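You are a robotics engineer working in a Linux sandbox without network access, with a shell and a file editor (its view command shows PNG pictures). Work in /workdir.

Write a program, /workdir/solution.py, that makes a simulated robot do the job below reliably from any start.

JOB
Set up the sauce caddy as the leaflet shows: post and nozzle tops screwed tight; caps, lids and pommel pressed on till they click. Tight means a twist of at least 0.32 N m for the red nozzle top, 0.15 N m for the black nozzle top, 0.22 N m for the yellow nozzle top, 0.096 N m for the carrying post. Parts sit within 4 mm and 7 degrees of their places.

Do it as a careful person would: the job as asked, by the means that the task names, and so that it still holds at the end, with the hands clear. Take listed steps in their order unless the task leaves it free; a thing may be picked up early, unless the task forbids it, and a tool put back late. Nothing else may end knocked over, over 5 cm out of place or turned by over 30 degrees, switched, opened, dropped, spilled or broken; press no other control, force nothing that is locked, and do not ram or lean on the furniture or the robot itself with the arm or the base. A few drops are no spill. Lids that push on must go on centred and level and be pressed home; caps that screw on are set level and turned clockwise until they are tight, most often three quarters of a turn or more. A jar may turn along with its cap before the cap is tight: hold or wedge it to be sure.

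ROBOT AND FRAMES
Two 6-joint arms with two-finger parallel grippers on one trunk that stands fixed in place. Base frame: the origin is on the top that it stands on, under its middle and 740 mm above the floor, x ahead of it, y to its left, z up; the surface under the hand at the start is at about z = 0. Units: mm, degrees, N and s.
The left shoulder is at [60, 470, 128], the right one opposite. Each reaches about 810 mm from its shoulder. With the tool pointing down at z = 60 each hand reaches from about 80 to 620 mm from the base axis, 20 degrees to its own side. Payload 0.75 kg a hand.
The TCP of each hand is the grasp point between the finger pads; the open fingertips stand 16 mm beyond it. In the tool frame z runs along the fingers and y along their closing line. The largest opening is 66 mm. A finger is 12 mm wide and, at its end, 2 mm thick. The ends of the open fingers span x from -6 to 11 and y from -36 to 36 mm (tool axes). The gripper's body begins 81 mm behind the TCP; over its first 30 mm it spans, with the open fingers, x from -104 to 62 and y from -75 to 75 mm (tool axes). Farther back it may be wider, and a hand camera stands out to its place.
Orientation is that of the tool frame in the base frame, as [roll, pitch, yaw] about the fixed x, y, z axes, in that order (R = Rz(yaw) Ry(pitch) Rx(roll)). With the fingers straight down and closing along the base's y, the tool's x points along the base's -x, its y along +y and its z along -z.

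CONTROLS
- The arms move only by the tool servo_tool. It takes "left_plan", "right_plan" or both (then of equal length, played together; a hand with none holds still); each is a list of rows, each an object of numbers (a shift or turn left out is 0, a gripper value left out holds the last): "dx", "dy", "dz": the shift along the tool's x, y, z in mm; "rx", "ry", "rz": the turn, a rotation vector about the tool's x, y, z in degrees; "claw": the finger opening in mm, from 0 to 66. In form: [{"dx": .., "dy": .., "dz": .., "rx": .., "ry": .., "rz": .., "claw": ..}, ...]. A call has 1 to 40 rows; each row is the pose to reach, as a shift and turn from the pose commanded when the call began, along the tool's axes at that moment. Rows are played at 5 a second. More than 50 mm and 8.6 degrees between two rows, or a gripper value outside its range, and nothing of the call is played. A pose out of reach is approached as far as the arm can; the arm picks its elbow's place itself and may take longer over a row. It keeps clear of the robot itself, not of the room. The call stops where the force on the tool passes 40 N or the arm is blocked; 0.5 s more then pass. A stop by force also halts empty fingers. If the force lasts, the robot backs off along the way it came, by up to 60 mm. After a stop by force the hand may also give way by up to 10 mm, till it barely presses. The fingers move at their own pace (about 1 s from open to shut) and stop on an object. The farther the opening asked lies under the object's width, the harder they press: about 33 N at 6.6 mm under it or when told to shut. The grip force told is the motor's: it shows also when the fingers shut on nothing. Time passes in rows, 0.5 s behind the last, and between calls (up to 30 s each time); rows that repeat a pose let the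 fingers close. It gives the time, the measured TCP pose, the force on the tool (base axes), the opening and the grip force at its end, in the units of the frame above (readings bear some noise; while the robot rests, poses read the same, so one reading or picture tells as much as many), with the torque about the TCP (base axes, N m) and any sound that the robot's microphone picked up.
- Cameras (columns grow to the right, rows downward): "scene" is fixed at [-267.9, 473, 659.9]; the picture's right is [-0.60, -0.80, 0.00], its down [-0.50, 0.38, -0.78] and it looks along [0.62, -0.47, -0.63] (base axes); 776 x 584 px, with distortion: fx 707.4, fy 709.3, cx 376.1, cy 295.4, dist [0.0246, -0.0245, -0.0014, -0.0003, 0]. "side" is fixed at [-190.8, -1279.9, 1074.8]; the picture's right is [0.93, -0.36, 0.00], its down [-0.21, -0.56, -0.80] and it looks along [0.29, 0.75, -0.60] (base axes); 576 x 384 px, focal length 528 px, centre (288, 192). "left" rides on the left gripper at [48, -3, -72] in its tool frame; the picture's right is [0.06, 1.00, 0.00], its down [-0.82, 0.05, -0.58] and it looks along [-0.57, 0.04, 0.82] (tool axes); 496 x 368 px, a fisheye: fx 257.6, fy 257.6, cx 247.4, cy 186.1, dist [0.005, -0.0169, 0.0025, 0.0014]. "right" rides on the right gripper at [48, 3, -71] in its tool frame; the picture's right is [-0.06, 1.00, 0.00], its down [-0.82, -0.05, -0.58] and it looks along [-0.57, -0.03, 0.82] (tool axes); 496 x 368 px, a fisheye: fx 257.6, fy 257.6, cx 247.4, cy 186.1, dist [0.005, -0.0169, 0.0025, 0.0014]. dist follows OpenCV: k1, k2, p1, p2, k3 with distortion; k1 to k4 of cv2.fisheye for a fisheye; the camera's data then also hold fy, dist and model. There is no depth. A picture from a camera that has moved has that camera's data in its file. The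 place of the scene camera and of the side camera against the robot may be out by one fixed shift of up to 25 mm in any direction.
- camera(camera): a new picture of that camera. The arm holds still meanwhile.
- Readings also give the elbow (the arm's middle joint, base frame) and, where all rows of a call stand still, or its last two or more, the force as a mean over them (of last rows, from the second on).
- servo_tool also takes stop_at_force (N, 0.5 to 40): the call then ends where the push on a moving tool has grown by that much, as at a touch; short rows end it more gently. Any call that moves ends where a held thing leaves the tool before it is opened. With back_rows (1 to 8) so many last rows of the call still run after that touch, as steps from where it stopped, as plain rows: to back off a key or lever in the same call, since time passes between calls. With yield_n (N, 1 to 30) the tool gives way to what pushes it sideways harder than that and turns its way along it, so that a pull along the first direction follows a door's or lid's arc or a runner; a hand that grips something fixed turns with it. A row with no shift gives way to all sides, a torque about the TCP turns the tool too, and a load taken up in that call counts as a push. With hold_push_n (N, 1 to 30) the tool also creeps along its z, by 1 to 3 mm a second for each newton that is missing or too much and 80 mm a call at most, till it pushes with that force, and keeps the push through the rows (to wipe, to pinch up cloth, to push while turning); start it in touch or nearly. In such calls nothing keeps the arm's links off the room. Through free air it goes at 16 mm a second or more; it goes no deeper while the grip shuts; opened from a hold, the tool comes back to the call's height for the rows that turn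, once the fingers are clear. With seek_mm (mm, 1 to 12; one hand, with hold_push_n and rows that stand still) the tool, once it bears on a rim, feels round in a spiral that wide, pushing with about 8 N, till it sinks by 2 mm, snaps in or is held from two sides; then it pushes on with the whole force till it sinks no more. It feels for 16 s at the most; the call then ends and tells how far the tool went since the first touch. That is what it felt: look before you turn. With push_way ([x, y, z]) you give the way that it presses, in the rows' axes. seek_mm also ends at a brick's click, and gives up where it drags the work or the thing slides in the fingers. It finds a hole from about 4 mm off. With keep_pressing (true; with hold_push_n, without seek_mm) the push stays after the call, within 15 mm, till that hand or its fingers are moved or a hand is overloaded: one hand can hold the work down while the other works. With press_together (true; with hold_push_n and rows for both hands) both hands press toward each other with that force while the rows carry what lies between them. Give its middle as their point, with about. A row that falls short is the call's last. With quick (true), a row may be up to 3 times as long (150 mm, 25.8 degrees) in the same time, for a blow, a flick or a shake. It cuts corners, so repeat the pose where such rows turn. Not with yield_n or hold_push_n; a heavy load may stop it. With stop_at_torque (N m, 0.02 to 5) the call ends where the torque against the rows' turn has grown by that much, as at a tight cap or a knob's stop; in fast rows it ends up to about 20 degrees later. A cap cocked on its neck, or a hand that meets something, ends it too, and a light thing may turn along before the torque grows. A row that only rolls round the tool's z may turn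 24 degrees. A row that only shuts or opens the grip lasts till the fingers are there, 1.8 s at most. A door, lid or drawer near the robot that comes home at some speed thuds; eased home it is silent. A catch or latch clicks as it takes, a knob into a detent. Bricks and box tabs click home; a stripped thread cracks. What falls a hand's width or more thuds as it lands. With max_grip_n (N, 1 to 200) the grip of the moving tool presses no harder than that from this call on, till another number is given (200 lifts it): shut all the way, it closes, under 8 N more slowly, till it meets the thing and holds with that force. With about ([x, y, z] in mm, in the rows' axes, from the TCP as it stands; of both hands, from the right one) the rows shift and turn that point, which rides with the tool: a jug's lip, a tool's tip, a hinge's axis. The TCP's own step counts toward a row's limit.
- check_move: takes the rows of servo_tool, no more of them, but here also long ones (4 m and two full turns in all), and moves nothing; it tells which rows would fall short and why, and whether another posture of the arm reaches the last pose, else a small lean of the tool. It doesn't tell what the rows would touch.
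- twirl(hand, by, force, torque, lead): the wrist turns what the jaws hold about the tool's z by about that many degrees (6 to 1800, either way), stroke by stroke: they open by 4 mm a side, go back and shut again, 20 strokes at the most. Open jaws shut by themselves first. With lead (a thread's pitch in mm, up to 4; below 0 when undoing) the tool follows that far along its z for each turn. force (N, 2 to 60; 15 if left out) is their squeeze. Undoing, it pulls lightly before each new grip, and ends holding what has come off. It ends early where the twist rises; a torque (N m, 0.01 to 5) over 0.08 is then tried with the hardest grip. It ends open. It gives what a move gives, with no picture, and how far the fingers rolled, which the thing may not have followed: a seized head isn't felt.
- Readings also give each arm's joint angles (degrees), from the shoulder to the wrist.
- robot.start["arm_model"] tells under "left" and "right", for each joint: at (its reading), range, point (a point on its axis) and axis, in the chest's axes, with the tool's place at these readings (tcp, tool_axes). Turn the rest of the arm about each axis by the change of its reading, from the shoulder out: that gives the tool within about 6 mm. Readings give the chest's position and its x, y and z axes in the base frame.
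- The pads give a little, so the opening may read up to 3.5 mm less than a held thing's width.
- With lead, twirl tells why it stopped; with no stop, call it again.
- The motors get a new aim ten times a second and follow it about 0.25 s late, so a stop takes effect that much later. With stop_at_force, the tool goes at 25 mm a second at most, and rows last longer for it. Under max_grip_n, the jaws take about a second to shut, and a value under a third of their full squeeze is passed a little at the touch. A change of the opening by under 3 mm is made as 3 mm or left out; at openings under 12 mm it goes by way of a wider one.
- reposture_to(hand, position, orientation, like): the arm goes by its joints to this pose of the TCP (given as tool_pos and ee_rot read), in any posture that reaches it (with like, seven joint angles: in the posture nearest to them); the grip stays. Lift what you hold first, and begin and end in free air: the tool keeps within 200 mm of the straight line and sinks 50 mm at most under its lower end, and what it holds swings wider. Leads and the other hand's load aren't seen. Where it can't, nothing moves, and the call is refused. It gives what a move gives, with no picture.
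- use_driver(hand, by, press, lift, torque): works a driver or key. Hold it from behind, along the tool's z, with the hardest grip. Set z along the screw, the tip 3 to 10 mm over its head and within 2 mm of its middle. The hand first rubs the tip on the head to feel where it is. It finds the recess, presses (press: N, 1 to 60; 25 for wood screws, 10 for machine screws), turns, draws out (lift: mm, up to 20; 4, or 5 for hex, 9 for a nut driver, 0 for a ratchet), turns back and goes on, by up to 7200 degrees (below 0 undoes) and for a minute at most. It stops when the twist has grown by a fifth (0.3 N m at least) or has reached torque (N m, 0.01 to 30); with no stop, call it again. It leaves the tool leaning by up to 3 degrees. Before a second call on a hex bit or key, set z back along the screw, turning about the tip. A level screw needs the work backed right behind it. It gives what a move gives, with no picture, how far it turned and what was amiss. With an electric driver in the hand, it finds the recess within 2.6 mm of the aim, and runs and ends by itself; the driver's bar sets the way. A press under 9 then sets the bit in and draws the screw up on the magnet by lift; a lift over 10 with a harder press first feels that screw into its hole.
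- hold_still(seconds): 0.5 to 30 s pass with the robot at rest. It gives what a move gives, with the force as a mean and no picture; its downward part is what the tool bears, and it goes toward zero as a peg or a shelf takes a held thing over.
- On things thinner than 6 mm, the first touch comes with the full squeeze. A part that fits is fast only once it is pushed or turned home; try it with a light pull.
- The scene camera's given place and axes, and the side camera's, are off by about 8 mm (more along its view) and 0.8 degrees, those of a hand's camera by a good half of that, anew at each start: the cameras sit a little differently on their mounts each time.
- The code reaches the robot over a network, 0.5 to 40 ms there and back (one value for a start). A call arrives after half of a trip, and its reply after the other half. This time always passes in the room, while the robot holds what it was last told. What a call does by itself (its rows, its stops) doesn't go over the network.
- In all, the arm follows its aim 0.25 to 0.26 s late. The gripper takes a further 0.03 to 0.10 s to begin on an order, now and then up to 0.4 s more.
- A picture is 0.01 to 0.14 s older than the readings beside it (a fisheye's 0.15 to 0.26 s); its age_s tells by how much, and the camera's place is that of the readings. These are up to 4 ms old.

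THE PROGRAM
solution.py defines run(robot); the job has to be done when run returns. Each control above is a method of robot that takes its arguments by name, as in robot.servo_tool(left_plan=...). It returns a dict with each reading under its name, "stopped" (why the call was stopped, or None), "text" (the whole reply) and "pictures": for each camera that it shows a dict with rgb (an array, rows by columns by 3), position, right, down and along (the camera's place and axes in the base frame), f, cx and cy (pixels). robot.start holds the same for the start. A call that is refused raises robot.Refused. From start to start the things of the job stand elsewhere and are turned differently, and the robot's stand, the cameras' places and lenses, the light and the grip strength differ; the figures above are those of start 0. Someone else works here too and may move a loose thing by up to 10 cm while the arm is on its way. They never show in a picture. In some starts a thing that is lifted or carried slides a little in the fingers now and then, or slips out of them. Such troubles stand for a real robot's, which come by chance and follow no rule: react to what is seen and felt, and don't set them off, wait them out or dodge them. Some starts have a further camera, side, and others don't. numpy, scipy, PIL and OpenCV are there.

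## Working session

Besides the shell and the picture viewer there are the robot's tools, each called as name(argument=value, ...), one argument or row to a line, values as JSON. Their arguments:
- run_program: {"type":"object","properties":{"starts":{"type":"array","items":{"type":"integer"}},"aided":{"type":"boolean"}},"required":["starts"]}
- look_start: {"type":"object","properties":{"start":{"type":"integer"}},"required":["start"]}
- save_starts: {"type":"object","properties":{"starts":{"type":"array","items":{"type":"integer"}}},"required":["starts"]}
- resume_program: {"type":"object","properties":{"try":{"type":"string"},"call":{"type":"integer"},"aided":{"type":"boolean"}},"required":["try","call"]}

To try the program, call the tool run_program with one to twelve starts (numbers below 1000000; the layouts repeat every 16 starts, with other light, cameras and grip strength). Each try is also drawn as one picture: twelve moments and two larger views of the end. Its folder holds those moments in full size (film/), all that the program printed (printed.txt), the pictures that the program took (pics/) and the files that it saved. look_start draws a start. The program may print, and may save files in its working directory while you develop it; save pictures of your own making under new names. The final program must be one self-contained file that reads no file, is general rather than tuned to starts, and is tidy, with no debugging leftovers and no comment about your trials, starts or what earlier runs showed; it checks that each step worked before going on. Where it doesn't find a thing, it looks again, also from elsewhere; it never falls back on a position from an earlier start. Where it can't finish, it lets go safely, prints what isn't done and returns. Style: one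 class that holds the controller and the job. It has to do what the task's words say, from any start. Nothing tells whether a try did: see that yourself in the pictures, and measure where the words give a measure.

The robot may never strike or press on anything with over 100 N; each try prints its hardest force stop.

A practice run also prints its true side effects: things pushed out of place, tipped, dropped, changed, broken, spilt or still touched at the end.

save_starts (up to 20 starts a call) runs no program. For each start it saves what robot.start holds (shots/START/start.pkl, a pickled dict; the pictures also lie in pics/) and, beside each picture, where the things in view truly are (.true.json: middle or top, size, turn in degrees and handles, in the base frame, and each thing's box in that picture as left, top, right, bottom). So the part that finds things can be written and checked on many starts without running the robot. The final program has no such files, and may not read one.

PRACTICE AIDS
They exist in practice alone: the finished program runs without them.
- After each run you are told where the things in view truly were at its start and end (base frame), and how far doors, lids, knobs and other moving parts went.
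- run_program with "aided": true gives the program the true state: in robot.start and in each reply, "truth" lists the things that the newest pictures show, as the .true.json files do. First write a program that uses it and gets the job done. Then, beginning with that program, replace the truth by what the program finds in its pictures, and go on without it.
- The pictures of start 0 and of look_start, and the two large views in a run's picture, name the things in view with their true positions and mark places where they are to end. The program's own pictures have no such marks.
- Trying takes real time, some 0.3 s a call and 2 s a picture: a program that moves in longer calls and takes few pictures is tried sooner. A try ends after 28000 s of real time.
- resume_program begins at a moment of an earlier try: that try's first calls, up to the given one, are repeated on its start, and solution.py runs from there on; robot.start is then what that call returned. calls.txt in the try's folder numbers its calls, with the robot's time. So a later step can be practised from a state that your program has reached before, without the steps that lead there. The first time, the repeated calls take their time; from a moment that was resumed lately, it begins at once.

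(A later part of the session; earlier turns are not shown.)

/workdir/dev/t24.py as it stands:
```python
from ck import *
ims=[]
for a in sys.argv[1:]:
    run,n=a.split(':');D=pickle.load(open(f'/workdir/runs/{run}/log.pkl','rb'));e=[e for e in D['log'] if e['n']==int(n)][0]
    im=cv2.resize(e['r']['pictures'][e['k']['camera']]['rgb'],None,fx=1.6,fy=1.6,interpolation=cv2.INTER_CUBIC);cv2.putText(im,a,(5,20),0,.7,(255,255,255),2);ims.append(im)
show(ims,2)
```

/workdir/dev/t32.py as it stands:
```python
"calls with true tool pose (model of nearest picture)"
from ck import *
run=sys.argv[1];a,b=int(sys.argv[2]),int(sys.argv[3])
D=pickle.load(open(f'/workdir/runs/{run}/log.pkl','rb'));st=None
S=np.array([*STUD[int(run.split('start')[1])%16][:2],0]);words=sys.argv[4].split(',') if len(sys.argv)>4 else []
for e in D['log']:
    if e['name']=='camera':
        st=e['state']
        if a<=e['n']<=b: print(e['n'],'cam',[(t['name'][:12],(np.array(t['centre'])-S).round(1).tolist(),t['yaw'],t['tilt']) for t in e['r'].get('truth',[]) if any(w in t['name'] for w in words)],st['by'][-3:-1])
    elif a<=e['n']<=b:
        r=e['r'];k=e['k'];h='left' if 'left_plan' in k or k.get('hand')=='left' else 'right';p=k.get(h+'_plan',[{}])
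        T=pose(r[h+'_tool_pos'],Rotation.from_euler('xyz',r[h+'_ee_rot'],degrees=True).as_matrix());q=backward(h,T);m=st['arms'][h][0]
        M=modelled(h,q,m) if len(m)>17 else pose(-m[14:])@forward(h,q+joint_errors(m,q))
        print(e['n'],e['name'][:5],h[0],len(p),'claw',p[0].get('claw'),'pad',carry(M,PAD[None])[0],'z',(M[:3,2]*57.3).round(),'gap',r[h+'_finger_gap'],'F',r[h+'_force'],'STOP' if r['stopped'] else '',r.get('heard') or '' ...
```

View /workdir/tmp/a.png

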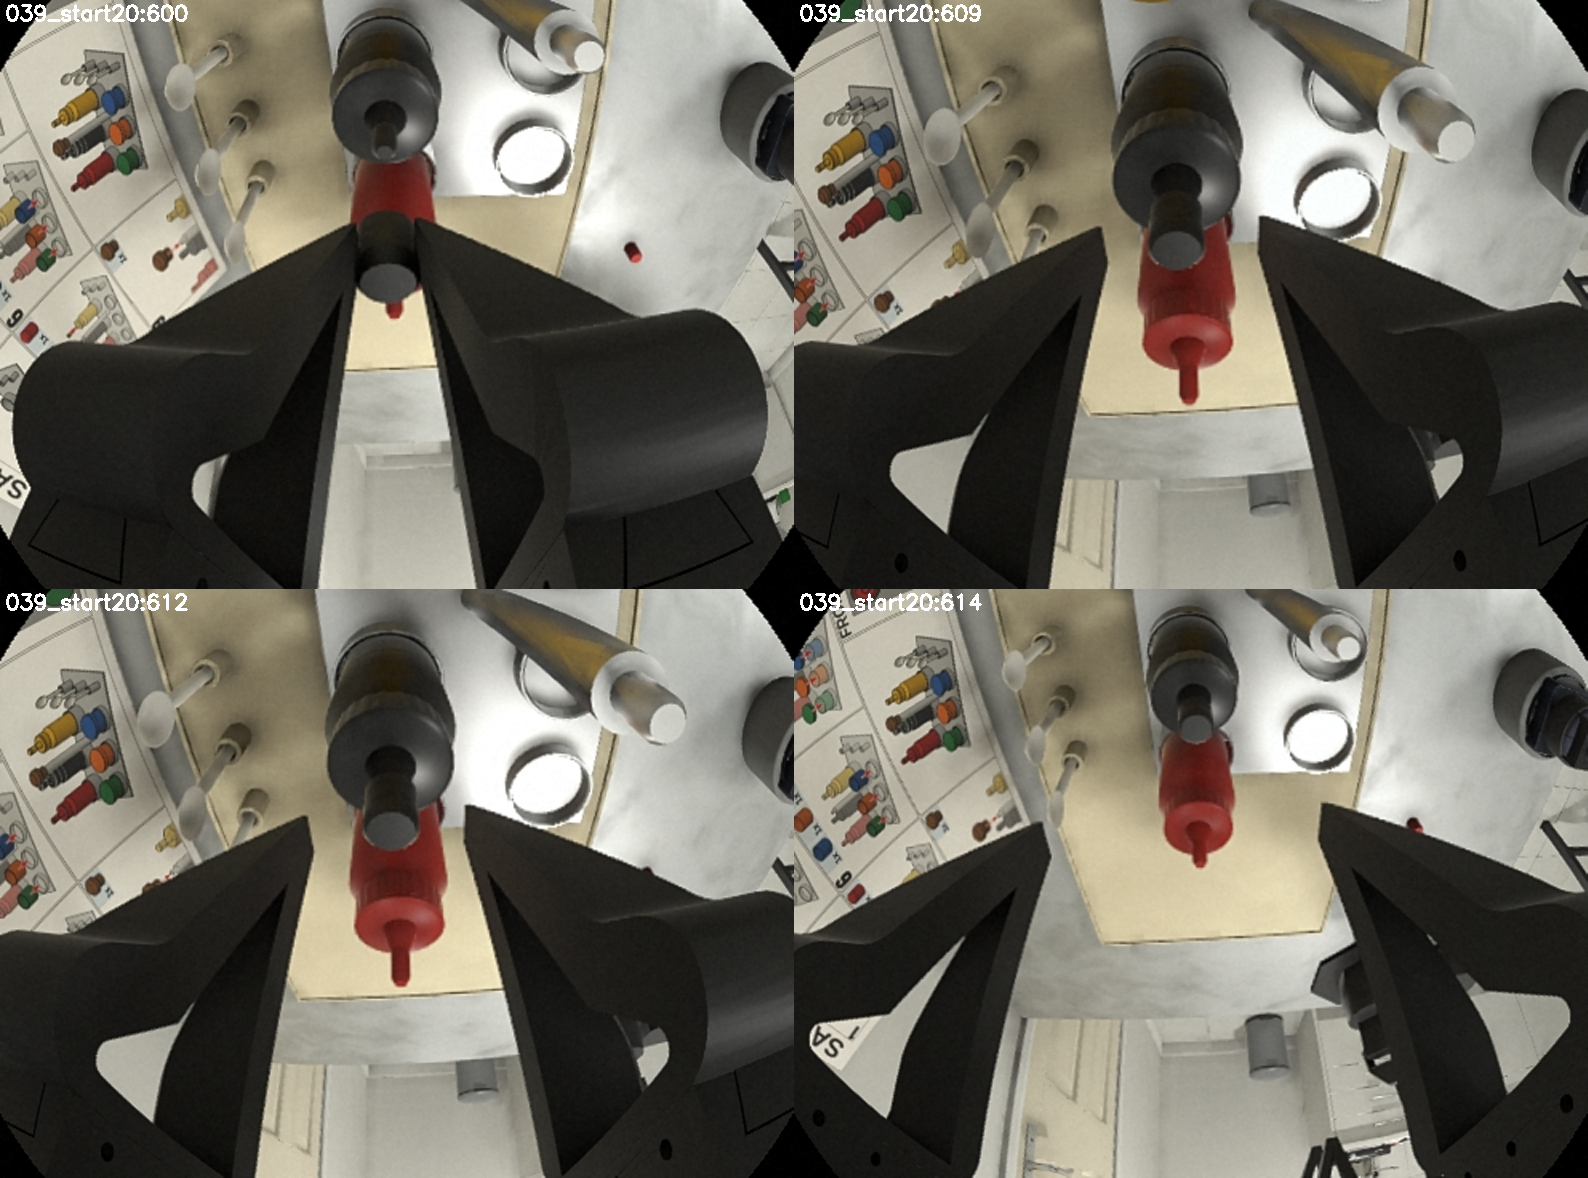

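```bash
cd /workdir/dev; sed -n 62,92p ../runs/039_start30/out.txt | cut -c1-200; echo; sed -n 160,215p ../runs/039_start32/out.txt | cut -c1-200
```

```text
  check_hold left -> 0.83 <[ 6.1 -0.  20.8] z[-45.8   0.  -34.4]> [92]
  refit red cap -> True 0.94 <[-183.   164.2    0.1] z[-0.   0.  57.3]> [96]
set_down left -> None  [96]
inspect red cap -> None <[-183.   164.2    0.1] z[-0.   0.  57.3]> [96]
>mount post [96] t=164.2
  >take post {cost=4.13 hand=right grip=<[ -1.2  -1.2 118.4] z[  8.4   8.4 -56. ]> gap=40.00 goal=<[ 0.  0. 18.] z[-0.   0.  57.3]>} [96] t=164.2
    refit post -> True 0.26 <[149.6 -54.8   9.2] z[-0.1  0.  57.3]> [99]
    refit post -> True 0.59 <[151.1 -53.7   9.2] z[-0.3 -0.  57.3]> [101]
  take post -> True  [104]
  check_hold right -> 0.69 <[ 20.2   0.6 115.2] z[ -9.7  -0.4 -56.5]> [106]
   entered [0. 0. 0.] [ 0.5 -0.3 15.7] [ 2.8  7.1 13.3]
   entered [-0.8  0.8  0. ] [-0.5  0.4 16. ] [ 3.3  7.8 13.1]
   entered [-1.7 -1.7  0. ] [-1.4 -1.5 17.9] [ 0.4 -0.1  3.4]
   down [0.6 1.  1.2]
  reach_round post -> right  [125]
!mount post Trouble('the post is not between the fingers') [130]
post: the post is not between the fingers
>recover post [130] t=206.8
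MARK trouble130 call 130 t=206.8
  sight post -> 0.18 <[ 0.2  0.7 20. ] z[ 0.   0.  57.3]> [134]
  !find post Trouble('the post is nowhere to be seen') [162]
!recover post Trouble('the post is nowhere to be seen') [162]
post: the post is nowhere to be seen
>recover post [162] t=263.6
MARK trouble162 call 162 t=263.6
  !find post Trouble('the post is nowhere to be seen') [191]
!recover post Trouble('the post is nowhere to be seen') [191]
post: the post is nowhere to be seen
>recover post [191] t=327.6
MARK trouble191 call 191 t=327.6
  !find post Trouble('the post is nowhere to be seen') [219]

mount yellow nozzle -> None  [306]
>mount black nozzle [306] t=490.5
  >take black nozzle {cost=6.72 hand=left grip=<[-1.7 -0.  19.3] z[ 11.9   0.  -56. ]> gap=62.00 goal=<[ 50.1  37.4 117.5] z[ 0.  -0.  57.3]>} [306] t=490.5
    refit black nozzle -> True 0.89 <[-72.5 278.7   9.3] z[-0.  -0.  57.3]> [309]
    refit black nozzle -> True 0.85 <[-72.4 278.6   9.8] z[-0.   0.  57.3]> [312]
  take black nozzle -> True  [314]
  check_hold left -> 0.90 <[ 3.3 -0.  20.4] z[-11.9  -0.  -56. ]> [316]
  sight black bottle -> 0.77 <[49.  37.9 15.5] z[ 0.   0.  57.3]> [316]
   entered [0. 0. 0.] [-0.1 -0.3 16.5] [ 0.4 -0.1 11.3]
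   entered [0.4 0.4 0. ] [ 1.   0.7 19.2] [0.3 0.2 4.9]
   down [-0.   0.4  4.8]
  reach_round black nozzle -> left  [325]
   [333 servo_tool] stopped in row 6 (left hand): the torque grew by the amount asked; the commanded pose is now the measured one
!mount black nozzle Trouble('the black nozzle is not between the fingers') [340]
black nozzle: the black nozzle is not between the fingers
>recover black nozzle [340] t=535.7
MARK trouble340 call 340 t=535.7
  sight black nozzle -> 0.06 <[ 49.9  38.  119. ] z[ 0.   0.  57.3]> [345]
  !find black nozzle Trouble('the black nozzle is nowhere to be seen') [370]
!recover black nozzle Trouble('the black nozzle is nowhere to be seen') [370]
black nozzle: the black nozzle is nowhere to be seen
>recover black nozzle [370] t=590.7
MARK trouble370 call 370 t=590.7
  !find black nozzle Trouble('the black nozzle is nowhere to be seen') [395]
!recover black nozzle Trouble('the black nozzle is nowhere to be seen') [395]
black nozzle: the black nozzle is nowhere to be seen
>recover black nozzle [395] t=637.8
MARK trouble395 call 395 t=637.8
  find black nozzle -> None <[ 50.4 -80.5  34.8] z[ 2.7 57.2 -0. ]> [419]
recover black nozzle -> None  [419]
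>mount black nozzle [419] t=682.7
  righting black nozzle -> {cost=69.24 hand=right grip=<[-11.8  -0.    3.8] z[53.2  0.  21.2]> gap=49 goal=<[-158.8 -179.7   19.9] z[-49.6  28.6  -0. ]>}  [419]
  >take black nozzle {cost=69.24 hand=right grip=<[-11.8  -0.    3.8] z[53.2  0.  21.2]> gap=49 goal=<[-158.8 -179.7   19.9] z[-49.6  28.6  -0. ]>} [419] t=682.7
    !refit black nozzle Trouble('the black nozzle is not where it was') [421]
  !take black nozzle Trouble('the black nozzle is not where it was') [421]
!mount black nozzle Trouble('the black nozzle is not where it was') [421]
black nozzle: the black nozzle is not where it was
>recover black nozzle [421] t=689.4
MARK trouble421 call 421 t=689.4
  find black nozzle -> None <[ 81.  -50.8  15. ] z[-0.   0.  57.3]> [436]
recover black nozzle -> None  [436]
>mount black nozzle [436] t=719.6
  hand_over black nozzle -> {cost=inf}  [436]
!mount black nozzle Trouble('there is no way to take the black nozzle') [436]
black nozzle: there is no way to take the black nozzle
>recover black nozzle [436] t=719.6
MARK trouble436 call 436 t=719.6
  find black nozzle -> None <[ 13.7 -56.6  34.9] z[57.3  2.   0. ]> [452]
recover black nozzle -> None  [452]
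>mount black nozzle [452] t=759.8
  righting black nozzle -> {cost=inf}  [452]
!mount black nozzle Trouble('there is no way to take the black nozzle') [452]
black nozzle: there is no way to take the black nozzle
>mount red nozzle [452] t=759.8
  >take red nozzle {cost=2.14 hand=left grip=<[-0.5 -0.  18.5] z[ -0.    0.  -57.3]> gap=62.00 goal=<[ 54.6 116.9 117.9] z[-0.   0.  57.3]>} [452] t=759.8
    refit red nozzle -> True 0.87 <[130.1 272.7   9. ] z[ 0.   0.  57.3]> [454]
```

```bash
cd /workdir; cat src/d_move.py
```

```text
from c_sense import *


def box_points(low, high, step=14.0):
    """Points on the faces of a box."""
    axes = [np.linspace(a, b, int(np.ceil((b - a) / step)) + 1) for a, b in zip(low, high)]
    points = np.array(np.meshgrid(*axes)).reshape(3, -1).T
    return points[((points == low) | (points == high)).any(1)]


PAD = np.array([0.5, 0, 10.5])
GRIP_WIDTH = {'post': 18, 'bottle': 48, 'nozzle': 40, 'cap': 14, 'pot': 49, 'lid': 57, 'spoon': 8,
              'pommel': 38}
# The +y finger with the jaws shut, in sections: z, x from and to, y from and to.
FINGER = [(16.5, -2, 8, 0, 2), (11, -4, 9, 0.5, 4.5), (5, -6, 11, 1, 7), (-3, -9, 12, 2, 10.5),
          (-12, -12, 14, 3, 14.5), (-22, -16, 16, 4, 19), (-33, -20, 19, 5, 23),
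          (-44, -24, 22, 6, 27), (-55, -28, 30, 7, 30), (-67, -30, 30, 7, 31), (-81, -30, 30, 7, 31)]
FINGER_POINTS = np.array([(x, y, z) for z, x0, x1, y0, y1 in FINGER[:-1]
                          for x in np.linspace(x0, x1, 3 + (z < -20)) for y in (y0, y1)])
HAND_BOXES = np.array([[(-28, -75, -110), (30, 75, -81)], [(38, -16, -92), (62, 16, -62)],
                       [(-104, -23, -135), (-58, 23, -85)], [(-58, -20, -140), (-28, 20, -110)],
                       [(-34, -38, -170), (36, 38, -110)]])
HAND_POINTS = np.vstack([box_points(*box, step) for box, step in zip(HAND_BOXES, (14, 14, 16, 20, 20))])
# The foot of the left arm as the robot keeps clear of it: x, y, radius, top.
ARM_FOOT = np.array([(60, 470, 114, 88), (60, 470, 82, 175), (-10, 470, 106, 120), (-80, 470, 106, 100)])
STIFFNESS = np.array([0.75, 5.0, 4.4, 0.18, 0.65, 0.18])  # N m a degree


def rod_distance(points, a, b):
    share = np.clip((points - a) @ (b - a) / ((b - a) @ (b - a)), 0, 1)
    return np.linalg.norm(points - a - share[..., None] * (b - a), axis=-1)


def eased(count):
    share = np.arange(1, count + 1) / count
    return 0.55 * share + 0.45 * share ** 2 * (3 - 2 * share)


def joint_play(q):
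    """By how much the joints sag under their aim, and by how much friction holds them back."""
    upper = np.radians(q[1])
    out = (59.55 * np.cos(upper) + 300 * np.sin(upper) + 300 * np.sin(upper + np.radians(q[2]))) / 100
    return (np.array([0, 0.05 - 0.23 * out, -0.45, 0, 0, 0]),
            np.array([0.12, 0.1 + 0.13 * out, 0.36, 0.14, 0.18, 0.12]))


class Trouble(Exception):
    """A step went wrong in a way that a new attempt may mend."""


class Move(Sense):
    # ------------------------------------------------------------ clearance

    def hand_points(self, gap):
        finger = FINGER_POINTS + gap / 2 * EY
        return np.vstack([finger, finger * [1, -1, 1], HAND_POINTS])

    def solids(self, hand, ignore):
        """The things that stand about, as cylinders: the middles of both ends, and the radius."""
        origin = self.origin(hand)
        posts = np.vstack([FEET, ARM_FOOT * [1, SIDE[hand], 1, 1]]) - [*origin[:2], 0, 0]
        rows = [(x, y, 0, x, y, top, r) for x, y, r, top in np.vstack([posts, self.fixtures()])]
        for part in self.standing_about(*ignore):
            axis, foot = part.frame[:3, 2], part.frame[:3, 3]
            rows += [(*foot + piece[0][1] * axis, *foot + piece[-1][1] * axis, max(piece)[0])
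                     for piece in PROFILES[part.kind]]
        return np.split(np.float32(rows), [3, 6], axis=1)

    def clearance(self, hand, q, gap, load=None, ignore=()):
        """Least distance between the arm, at each row of joint readings, and all else.

        load is a part and its pose in the tool frame; it counts as a piece of the arm.
        """
        arm = self.arms[hand]
        origin = self.origin(hand)
        elbow, wrist, _ = arm_points(hand, q + joint_errors(arm.model, q))
        local = self.hand_points(gap)
        if load is not None:
            local = np.vstack([local, carry(load[1], skin(load[0].kind, 14, 4))])
            ignore = (*ignore, load[0])
        points = carry(modelled(hand, q, arm.model), local)
        fore = wrist[:, None] + (elbow - wrist)[:, None] * np.linspace(0, 1, 9)[:, None] - origin
        points = np.concatenate([points, fore], 1)
        radii = np.float32(np.append(np.zeros(len(local)), [42, 42, 36, 33, 33, 36, 40, 45, 50]))
        x, y, z = np.ascontiguousarray(np.moveaxis(points, -1, 0), np.float32)
        shelf = np.maximum(np.maximum(148 - x, y + 90), abs(z - 425) - 12)
        leaflet = np.maximum(np.maximum(178 + 0.445 * z - 0.89 * x, abs(y) - LEAFLET_EDGE), z - 285)
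        outside = np.maximum(np.maximum(TRAY[0, 0] - x, x - TRAY[-1, 0]),
                             np.maximum(TRAY[0, 1] - y, y - TRAY[-1, 1]))
        rim = 1.8 + np.hypot(np.maximum(abs(outside + 2.5) - 2.5, 0), np.maximum(z - 11, 0))
        floor = z - floor_at(points) + np.append(10 * (local[:, 2] > -20), np.zeros(9))
        least = (np.min([shelf, leaflet, rim, floor, 390 - x], axis=0) - radii).min(1)

        a, b, radius = self.solids(hand, ignore)
        low, high = (np.stack([f(c, axis=1) for c in (x, y, z)], -1)[:, None] for f in (np.min, np.max))
        row, k = np.nonzero(((high > np.minimum(a, b) - radius - 45)
                             & (low < np.maximum(a, b) + radius + 45)).all(-1))
        apart = [c[row] - a[k, i, None] for i, c in enumerate((x, y, z))]
        along = sum(c * unit(b - a)[k, i, None] for i, c in enumerate(apart))
        side = np.sqrt(abs(sum(c * c for c in apart) - along ** 2)) - radius[k]
        end = np.maximum(-along, along - np.linalg.norm(b - a, axis=1)[k, None])
        away = np.where(np.minimum(side, end) > 0, np.sqrt(side ** 2 + end ** 2), np.maximum(side, end))
        np.minimum.at(least, row, (away - radii).min(1))

        other = OTHER[hand]
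        elbow, wrist, axes = arm_points(other, self.joints_for(other, self.rest_pose(other)))
        few = np.r_[0:len(local):4, -9:0]
        for a, b, radius in ((*POLE, 27), (elbow, wrist, 45), (wrist, wrist + 200 * axes[:, 2], 45),
                             (wrist + 85 * axes[:, 2], wrist + 90 * axes[:, 2], 110)):
            away = rod_distance(points[:, few] + origin, a, b) - radius - radii[few]
            least = np.minimum(least, away.min(1))
        return least

    def load(self, hand):
        part = self.arms[hand].held
        return None if part is None else (part, part.in_hand)

    def stretch(self, hand, a, b, step=8.0):
        """Joint readings from a to b, so dense that nothing on the hand skips more than step."""
        size = abs(b - a) @ np.radians([500, 500, 400, 150, 250, 110]) * 0.7
        return np.linspace(a, b, int(size / step) + 2)

    def route(self, hand, start, goal, gap, margin, patience, random_nodes=0):
        """Corners of a clear path through joint space, or None."""
        load = self.load(hand)
        ends = self.clearance(hand, np.array([start, goal]), gap, load)
        ends_at = forward(hand, np.array([start, goal]))

        def clear(a, b):
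            q = self.stretch(hand, a, b)
            apart = np.linalg.norm(forward(hand, q)[:, None, :3, 3] - ends_at[:, :3, 3], axis=-1)
            wanted = np.minimum(margin, (ends - 1.5 + 0.15 * apart).min(1))
            return all((self.clearance(hand, q[k], gap, load) >= wanted[k]).all()
                       for k in (slice(None, None, 6), slice(None)))

        def drawn_back(q):
            frame = forward(hand, q)
            inward = unit((shoulder(hand) - frame[:3, 3]) * [1, 1, 0])
            shifts = [up * EZ + back * inward for up in (25, 55, 90, 140, 200)
                      for back in (0, 25, 60, 110, 170)]
            shifts += [-far * frame[:3, 2] for far in (40, 90)]
            shifts += [far * frame[:3, 0] * [1, 1, 0] for far in (-70, -30, 30, 70)]
            trials = np.vstack([backward(hand, pose(np.array(shifts)) @ frame),
                                self.dice.normal(q, [6, 8, 8, 12, 12, 25], (random_nodes, 6))])
            trials = trials[joint_room(trials) > 0]
            return trials[self.clearance(hand, trials, gap, load) > margin] if len(trials) else trials

        if clear(start, goal):
            return [goal]
        home = self.joints_for(hand, self.rest_pose(hand))
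        nodes = np.vstack([start, goal, drawn_back(start), drawn_back(goal), home,
                           np.append(home[:5], start[5]), np.append(home[:5], goal[5])])
        costs = (abs(nodes[:, None] - nodes) * [1.5, 1.5, 1, 1, 1, 1]).max(-1) + 12
        checked = {(0, 1): False}
        costs[0, 1] = np.inf
        for _ in range(patience):
            total, before = dijkstra(np.where(np.isinf(costs), 0, costs), indices=0,
                                     return_predecessors=True)
            if np.isinf(total[1]):
                break
            chain = [1]
            while chain[0] != 0:
                chain.insert(0, before[chain[0]])
            for edge in zip(chain, chain[1:]):
                if edge not in checked:
                    checked[edge] = clear(*nodes[list(edge)])
                if not checked[edge]:
                    costs[edge] = np.inf
                    costs[[node for node in edge if node > 1]] += 4
                    break
            else:
                return list(nodes[chain[1:]])
        return None

    def within_reach(self, hand, tools):
        """The poses, leaned a little about the pads where else the elbow would be nearly straight."""
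        pads, axes = (tools @ pose(PAD))[..., :3, 3], tools[..., :3, :3]
        back = (200 + PAD[2]) * axes[..., 2]
        arm = pads - back + self.origin(hand) - shoulder(hand)
        lever = np.cross(back, unit(arm))
        excess = np.maximum(np.linalg.norm(arm, axis=-1) - 595, 0)
        lean = np.minimum(np.degrees(excess / (np.linalg.norm(lever, axis=-1) + 1)), 6)
        return pose(pads, about(unit(lever), lean) @ axes) @ pose(-PAD)

    def rest_pose(self, hand):
        return pose(np.array([235, 300 * SIDE[hand], 290]) - self.origin(hand), DOWN)

    # ------------------------------------------------------------ moving

    def call(self, tool, **arguments):
        try:
            self.now = getattr(self.robot, tool)(**arguments)
        except self.robot.Refused as refusal:
            raise Trouble(f'a move was refused: {refusal}') from None
        self.clicked |= any(word in str(self.now.get('heard')) for word in ('click', 'snap'))
        return self.now

    def anchor(self, hand):
        """Makes the robot's commanded pose known again, in free air."""
        self.arms[hand].aim, self.arms[hand].adrift = self.reading(hand), False
        with contextlib.suppress(Trouble):
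            self.call('reposture_to', hand=hand,
                      position=[float(v) for v in self.now[hand + '_tool_pos']],
                      orientation=[float(v) for v in self.now[hand + '_ee_rot']])

    def send(self, hand, aims, claw=None, **options):
        """Plays commanded poses; tells whether all of them were played."""
        arm, poses = self.arms[hand], [self.arms[hand].aim]
        for aim in aims:
            twist = twist_between(poses[-1], aim)
            count = int(max(np.linalg.norm(twist[:3]) / 48, np.linalg.norm(twist[3:]) / 8.0)) + 1
            poses += list(nudged(poses[-1], np.arange(1, count + 1)[:, None] / count * twist))
        poses = np.array(poses[1:])
        while len(poses):
            rows = twist_between(np.eye(4), inverse(arm.aim) @ poses[:40])
            jumps = np.linalg.norm(np.diff(rows[:, 3:], axis=0), axis=1)
            rows = rows[:1 + np.append(jumps > 8.55, True).argmax()]
            plan = [dict(zip(('dx', 'dy', 'dz', 'rx', 'ry', 'rz'), map(float, row))) for row in rows]
            if claw is not None:
                plan[0]['claw'] = float(np.clip(claw, 0, OPEN))
            reply = self.call('servo_tool', **{hand + '_plan': plan}, **options)
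            arm.aim, poses = poses[len(rows) - 1], poses[len(rows):]
            short = reply['stopped'] or 'out of reach' in reply['text']
            if short:
                arm.aim, arm.adrift = self.reading(hand), True
            self.check_gap(hand)
            if short:
                return False
        return True

    def check_gap(self, hand):
        arm, part = self.arms[hand], self.arms[hand].held
        if part is not None and self.gap(hand) < GRIP_WIDTH[part.kind] / 2:
            arm.held, part.frame, part.in_hand = None, self.tool(hand) @ part.in_hand, None
            raise Trouble(f'the {part.name} has slipped out')

    def follow(self, hand, path, rest=0, free=True, strain=0.0, **options):
        """Leads the joints through these readings, with an aim ahead to beat their friction.

        In free air it learns from where they end how far off their aim is just now.
        """
        arm, aims = self.arms[hand], []
        start = held = self.joints(hand)
        way, run = arm.way * [0, 0.8, 0.8, 0, 0, 0], np.zeros(6)
        for q in path:
            step = np.where(abs(q - held) > 0.02, q - held, 0)
            run = np.where(step * run < 0, 0, run) + step
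            way, held = np.where(run, np.sign(run), way), held + step
            sag, friction = joint_play(q)
            way = np.where(abs(strain) > 0.3 * friction, np.sign(strain), way)
            aims.append(forward(hand, q + sag + arm.drift + way * friction + strain))
        played, arm.way = self.send(hand, aims + aims[-1:] * rest, **options), np.sign(way)
        if played and free and not self.bears(hand):
            lead, moved = backward(hand, arm.aim) - self.joints(hand) - sag, self.joints(hand) - start
            arm.drift = np.where((moved * way > 0.05) | (abs(run) > 0.8),
                                 lead - np.sign(way) * friction,
                                 np.clip(arm.drift, lead - friction, lead + friction))
        return played

    def travel(self, hand, goal, claw=None, rest=1):
        """Takes the tool to a pose by a path that is clear of everything."""
        arm, other = self.arms[hand], self.arms[OTHER[hand]]
        if not other.parked:
            self.park(OTHER[hand])
        arm.parked = False
        if arm.adrift:
            self.anchor(hand)
        arm.drift = 0.6 * arm.drift
        here, there = self.joints(hand), self.joints_for(hand, goal)
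        gap = max(self.gap(hand), claw or 0)
        routes = (self.route(hand, here, there, gap, *care)
                  for care in ((14, 40), (8, 80), (3, 200), (2, 400, 60)))
        corners = joint_room(there) > -1 and next(filter(None, routes), None)
        if not corners:
            raise Trouble('no clear way for the arm')
        path = []
        for a, b in zip([here] + corners, corners):
            whole = forward(hand, np.linspace(a, b, 9))
            steps = 8 * twist_between(whole[:-1], whole[1:])
            count = max(np.linalg.norm(steps[:, :3], axis=1).max() / 34,
                        np.linalg.norm(steps[:, 3:], axis=1).max() / 6.2, abs(b - a).max() / 9)
            path += list(a + (b - a) * eased(int(count) + 1)[:, None])
        if not self.follow(hand, path, claw=claw, rest=rest):
            raise Trouble('the arm was stopped on its way')

    def park(self, hand):
        self.travel(hand, self.rest_pose(hand), rest=0)
        self.arms[hand].parked = True

    def slide(self, hand, goal, step=12.0, **options):
        """Takes the tool toward a pose in a straight line, as far as the arm reaches."""
        here = self.tool(hand)
        twist = twist_between(here, goal)
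        count = int(max(np.linalg.norm(twist[:3]) / step, np.linalg.norm(twist[3:]) / 5)) + 1
        path = self.joints_for(hand, self.within_reach(hand, nudged(here, eased(count)[:, None] * twist)))
        path = path[:np.append(joint_room(path) > -4, False).argmin()]
        return len(path) > 0 and self.follow(hand, path, **options)

    def miss(self, hand, goal, point=10 * EZ):
        """How far a point that rides with the tool is from where the goal would have it."""
        return carry(self.tool(hand), point[None])[0] - carry(goal, point[None])[0]

    def bears(self, hand):
        """Whether the tool is pushed upward by more than the joints' friction explains."""
        return self.now[hand + '_force'][2] > 10.5

    def settle(self, hand, goal, point=10 * EZ, within=(0.5, 0.5, 0.8), tries=8):
        """Corrects the tool till that point is where the goal has it, or over what is in the way."""
        for _ in range(tries):
            miss = self.miss(hand, goal, point)
            if self.bears(hand) and miss[2] < 6:
                goal = raised(goal, max(miss[2], 0) + 1.5)
            elif (abs(miss) < within).all():
                break
            self.slide(hand, goal)

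    def claw(self, hand, opening, rows=2, **options):
        self.send(hand, [self.arms[hand].aim] * rows, claw=opening, **options)
        return self.gap(hand)

    def roll(self, hand, by, step=20.0, rest=0, **options):
        """Turns the last joint alone, clockwise as seen along the tool; tells if it got there."""
        arm = self.arms[hand]
        count = int(np.ceil(abs(by) / step))
        rows = [{'rz': float(by * min(k + 1, count) / count)} for k in range(count + rest)]
        stopped = self.call('servo_tool', **{hand + '_plan': rows}, **options)['stopped']
        arm.aim = self.reading(hand) if stopped else arm.aim @ pose(rotation=about(EZ, by))
        return not stopped

    def rolled(self, hand):
        """The last joint's angle, clockwise as seen along the tool."""
        return -SIDE[hand] * self.joints(hand)[5]

    def bear(self, hand, goal, force, point=PAD, **options):
        """Strains the joints so that the tool, if it is held at the goal, exerts this force."""
        q, model, spot = self.joints_for(hand, goal), self.arms[hand].model, pose(point)
        here = modelled(hand, q, model) @ spot
        levers = twist_between(here, modelled(hand, q + 0.01 * np.eye(6), model) @ spot) / 0.01
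        strain = np.degrees(levers[:, :3] @ force) / 1000 / STIFFNESS
        return self.follow(hand, [q], free=False, strain=strain, **options)

    def twist(self, hand):
        """The torque with which the wrist turns clockwise."""
        return -float(self.reading(hand)[:3, 2] @ self.now[hand + '_moment'])
```

```bash
cd /workdir/dev; python t32.py 039_start30 104 134 post | cut -c1-200; python t24.py 039_start30:101 039_start30:106 039_start30:134 039_start30:137; ls ../runs/039_start30/film
```

```text
104 servo r 4 claw None pad [151.3 -52.7 144.2] z [  8.   8. -56.] gap 16.8 F [-0.1, 0.6, -7.3]  
105 servo r 7 claw None pad [ -0.9   0.9 148.9] z [  6.  10. -56.] gap 16.8 F [3.2, 5.7, 3.4]  
106 cam [] ['size_up', 'look']
107 servo r 1 claw None pad [  1.3  -0.1 142.1] z [  5.   9. -56.] gap 16.8 F [-6.8, -14.1, -5.3]  
108 servo r 1 claw None pad [  1.1   2.1 140. ] z [  5.   8. -57.] gap 16.8 F [-6.6, -15.0, -5.2]  
109 servo r 1 claw None pad [  0.6   3.6 139.3] z [  5.   8. -56.] gap 16.8 F [7.4, 18.5, 1.8]  
110 servo r 1 claw None pad [  0.6   1.4 140.3] z [  5.   8. -56.] gap 16.8 F [8.0, 19.0, 1.6]  
111 servo r 4 claw None pad [  1.8   6.1 137.9] z [  6.  10. -56.] gap 16.8 F [5.3, 9.5, 15.2]  
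112 servo r 2 claw None pad [  1.6   1.9 146.1] z [  5.   8. -56.] gap 16.8 F [-6.1, -13.4, -6.1]  
113 servo r 1 claw None pad [ -1.    3.9 143.4] z [  5.   9. -56.] gap 16.8 F [0.4, -0.8, 2.6]  
114 servo r 1 claw None pad [ -0.6   2.2 140.1] z [  5.   8. -56.] gap 16.8 F [-1.9, -2.7, 0.7]  
115 servo r 1 claw None pad [ -0.7   1.4 140.1] z [  5.   8. -57.] gap 16.8 F [4.0, 8.1, -1.8]  
116 servo r 1 claw None pad [ -0.5   1.8 140.4] z [  5.   8. -56.] gap 16.8 F [4.7, 9.1, -0.6]  
117 servo r 1 claw None pad [ -0.4   2.3 140.6] z [  5.   8. -56.] gap 16.8 F [2.3, 5.6, -1.8]  
118 servo r 4 claw None pad [  1.6   7.5 137.7] z [  6.  10. -56.] gap 16.8 F [4.3, 10.7, 15.9]  
119 servo r 2 claw None pad [ -0.4   2.7 148.3] z [  5.   8. -56.] gap 16.8 F [-0.7, -1.9, -7.5]  
120 servo r 1 claw None pad [ -1.8   1.1 138.5] z [  5.   8. -56.] gap 16.8 F [8.0, 18.0, 1.6]  
121 servo r 1 claw None pad [ -1.2  -0.1 142.5] z [  5.   8. -56.] gap 16.8 F [5.0, 11.3, -2.5]  
122 servo r 4 claw None pad [ -1.2   0.4 128. ] z [  5.   8. -56.] gap 16.8 F [2.0, 1.8, 4.2]  
123 servo r 3 claw None pad [ -0.7   1.1 125.8] z [  5.   8. -56.] gap 16.8 F [0.1, 2.0, 3.8]  
124 servo r 4 claw 40.0 pad [ -0.5   1.4 125.6] z [  6.   8. -56.] gap 39.8 F [-0.9, -2.7, 0.5]  
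125 servo r 4 claw None pad [ -0.6   0.9 134. ] z [  0.   0. -57.] gap 39.8 F [-7.8, -16.5, -5.3]  
126 servo r 3 claw 30.0 pad [ -1.3  -0.5 130.9] z [ -0.  -0. -57.] gap 29.7 F [3.1, 7.0, 4.6]  
127 servo r 7 claw None pad [  1.4  -0.4 129.7] z [ -0.  -1. -57.] gap 29.7 F [-5.9, -10.9, -2.4]  
128 servo r 1 claw None pad [ -0.1   1.  131.9] z [  0.  -0. -57.] gap 29.7 F [8.9, 19.0, 2.6]  
129 servo r 1 claw None pad [  0.    0.5 132.2] z [ -0.   0. -57.] gap 29.7 F [8.8, 20.6, 2.5]  
130 servo r 2 claw 0.0 pad [ -0.   -0.3 133.3] z [  0.   0. -57.] gap 0.0 F [6.2, 12.4, 0.3]  
131 servo r 4 claw 18.0 pad [ -0.2  -0.9 133.1] z [ -0.   0. -57.] gap 17.9 F [8.7, 20.9, 3.1]  
132 servo r 3 claw None pad [ 26.9  10.3 134.6] z [  0.   0. -57.] gap 17.9 F [-8.6, -16.9, -6.6]  
133 servo r 15 claw 66.0 pad [  8.5  -3.9 191.3] z [ -6.  10. -56.] gap 65.8 F [10.5, 19.6, 4.6]  
134 cam [] ['look_from', 'look']
00_0s.png
01_53s.png
02_86s.png
03_160s.png
04_252s.png
05_373s.png
06_585s.png
07_760s.png
08_938s.png
09_1155s.png
10_1357s.png
11_1619s.pngTraceback (most recent call last):
  File "/workdir/dev/t24.py", line 5, in <module>
    im=cv2.resize(e['r']['pictures'][e['k']['camera']]['rgb'],None,fx=1.6,fy=1.6,interpolation=cv2.INTER_CUBIC);cv2.putText(im,a,(5,20),0,.7,(255,255,255),2);ims.append(im)
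                                     ~~~~~~^^^^^^^^^^
KeyError: 'camera'
```

View /workdir/runs/039_start30/film.png

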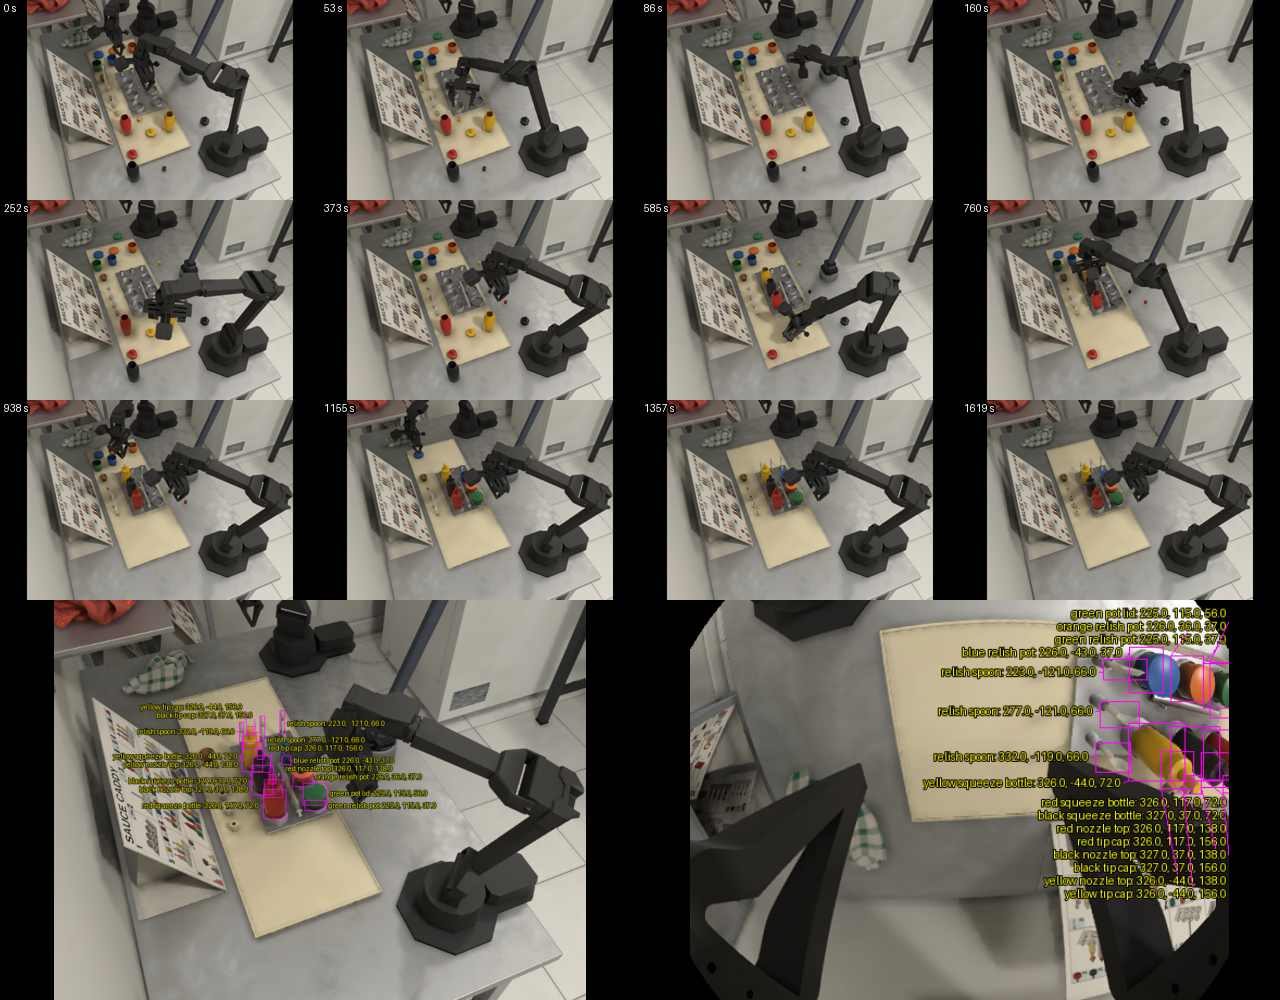

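```bash
cd /workdir/dev; python t24.py 039_start30:101 039_start30:106 039_start30:134 039_start30:99; for d in ../runs/03[789]_start*; do echo "$(basename $d) $(awk '/>mount post/{f=1} f&&/check_hold|entered|down /{printf "%s | ", $0} /reach_round post/{if(f) exit}' $d/out.txt | sed 's/  */ /g; s/check_hold//; s/entered//g' | cut -c1-260)"; done
```

```text
037_start0   right -> 0.57 <[ 2.6 -0.1 117.6] z[ -1.2 0.1 -57.3]> [150] |  [0. 0. 0.] [ 1.1 -0.6 3. ] | down [0.4 0.7 2.8] | 
037_start12   right -> 0.59 <[ 27.4 0.9 116.8] z[-12.8 -0.4 -55.8]> [113] |  [0. 0. 0.] [-0.3 0.4 3.2] | down [0.4 1. 1.5] | 
037_start14   right -> 0.75 <[ 25.3 1.3 115.5] z[-12.3 -0.3 -56. ]> [80] |  [0. 0. 0.] [-0.5 -0.5 5. ] | down [0.6 1.1 3.4] | 
037_start15   right -> 0.68 <[ 1.1 0.4 118.4] z[ -0.3 -0.2 -57.3]> [169] |  [0. 0. 0.] [-0.3 -0.8 1.2] | down [0.1 0.6 1.2] | 
037_start3   right -> 0.60 <[ 1.1 0.6 120.1] z[ 0.1 -0.2 -57.3]> [219] |  [0. 0. 0.] [ 0.8 -0.5 1.4] | down [-0.6 0.1 0. ] | 
037_start6   right -> 0.58 <[ 21.9 0. 118.1] z[-11.9 0.1 -56. ]> [150] |  [0. 0. 0.] [-1.1 0.8 3.1] | down [ 0.2 -0.2 -1. ] | 
037_start7   right -> 0.70 <[ 3.2 -0.6 117.5] z[ -1.2 0.3 -57.3]> [62] |  [0. 0. 0.] [ 0.4 -0.6 1.8] | down [0.1 0.3 1.8] | 
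037_start9   right -> 0.69 <[ 23.6 -0.4 115.9] z[-11.9 0.1 -56.1]> [113] |  [0. 0. 0.] [-0.3 0.7 3.4] | down [0.3 0.9 2.2] | 
038_start16   right -> 0.56 <[ 1.3 1. 117.1] z[ 0.2 -0.5 -57.3]> [105] |  [0. 0. 0.] [-0. 0.4 17.4] [0.5 0.6 3.8] | down [ 0.7 -0.3 1.6] | 
038_start22   right -> 0.55 <[ 23.5 0.7 119.3] z[-12. -0.4 -56. ]> [118] |  [0. 0. 0.] [ 0.3 -0.5 17.6] [ 0.1 -0. 1.4] | down [ 0.1 1.6 -2.1] | 
038_start25   right -> 0.62 <[ 28.7 -0. 116.1] z[-14. -0.1 -55.6]> [127] |  [0. 0. 0.] [-0. 0.2 14.9] [-0.2 -0.3 4.1] | down [1.5 0.5 2. ] | 
038_start28   right -> 0.66 <[ 22.6 -0.5 117.7] z[-10.6 0.2 -56.3]> [123] |  [0. 0. 0.] [-0.1 -0.3 15. ] [ 0.9 -0. 3.6] | down [0.8 0.3 2.4] | 
039_start17   right -> 0.61 <[ 4.3 0.1 118.5] z[ -0.8 0. -57.3]> [125] |  [0. 0. 0.] [ 0.3 0.1 17.4] [1. 1.4 6.5] |  [-0.8 -0.8 0. ] [-0.8 -0.4 15.5] [0.4 1.3 5.1] | down [2.4 0.2 2.5] | 
039_start18   right -> 0.53 <[ -2.1 -0.1 119.4] z[ 1.6 0.1 -57.3]> [130] |  [0. 0. 0.] [ 0.3 -0.5 15.8] [0.5 1.6 4.2] | down [-1. -1. 1.1] | 
039_start19   right -> 0.49 <[ -3.6 0.7 118.7] z[ 2.2 -0.3 -57.3]> [140] |  [0. 0. 0.] [-0.2 -1. 18.5] [ 1.5 -0.7 4.6] | down [-1.2 1.4 1.9] | 
039_start20   right -> 0.55 <[ -0.4 1.3 115.7] z[ 0.2 -0.7 -57.3]> [144] |  [0. 0. 0.] [ 0.5 -0. 17. ] [0.3 0.1 3.6] | down [0. 0.7 1.1] | 
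039_start21   right -> 0.60 <[ 0.2 0.6 123.1] z[ 0.1 -0.3 -57.3]> [80] |  [0. 0. 0.] [-0.9 0.2 16.7] [1.3 1.9 4.5] | down [ 0. -0. -0.6] | 
039_start24   right -> 0.58 <[ 2.4 -0.2 121.5] z[ -0.3 0.1 -57.3]> [173] |  [0. 0. 0.] [-0.3 -0.3 14.8] [-0.5 0.1 4.4] | down [ 0. -1. 0.9] | 
039_start26   right -> 0.56 <[ 2.4 1.2 118.1] z[ -0.8 -0.6 -57.3]> [136] |  [0. 0. 0.] [-0.3 0.1 16.1] [0.3 0.3 2.5] | down [ 1.2 -0.6 1.1] | 
039_start27   right -> 0.66 <[ 18.2 -0.6 115.6] z[ -9.5 0.4 -56.5]> [83] |  [0. 0. 0.] [ 1.2 -0.7 16.2] [ 2. 2.3 12.5] |  [-0.8 0.8 0. ] [-0.4 1. 18. ] [ 2.4 4.8 12.4] |  [-1.7 -0.8 0. ] [-1.8 -1.4 14.5] [-0.1 2. 7.1] | check_hold right -> 0.69 <[ 28.5 -0.5 112.8] z[-14.5
039_start29   right -> 0.63 <[ 0.9 0.6 118.6] z[ -0.3 -0.3 -57.3]> [118] |  [0. 0. 0.] [ 0.3 0.1 14.9] [ 1.3 4.2 10.2] |  [-0.8 0. 0. ] [-0.9 0. 15.9] [ 0.7 1.7 10.1] |  [ 1.7 -1.7 0. ] [ 1.4 -1.4 16.1] [ 0.8 1.2 10.3] | check_hold right -> 0.43 <[ 0.9 0.6 118.6] z[ -0.3 
039_start30   right -> 0.69 <[ 20.2 0.6 115.2] z[ -9.7 -0.4 -56.5]> [106] |  [0. 0. 0.] [ 0.5 -0.3 15.7] [ 2.8 7.1 13.3] |  [-0.8 0.8 0. ] [-0.5 0.4 16. ] [ 3.3 7.8 13.1] |  [-1.7 -1.7 0. ] [-1.4 -1.5 17.9] [ 0.4 -0.1 3.4] | down [0.6 1. 1.2] | 
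039_start31   right -> 0.65 <[ 1.6 1.2 120.4] z[ -0.2 -0.7 -57.3]> [146] |  [0. 0. 0.] [-0.2 -0.3 14.5] [-0.3 -0.2 4.7] | down [0. 0.3 2.3] | 
039_start32   right -> 0.55 <[ 1.1 1.2 121.8] z[ -0.3 -0.5 -57.3]> [108] |  [0. 0. 0.] [-0.1 -0.5 14.8] [0.7 0.6 5. ] | down [0.3 0.6 0.7] | 
```

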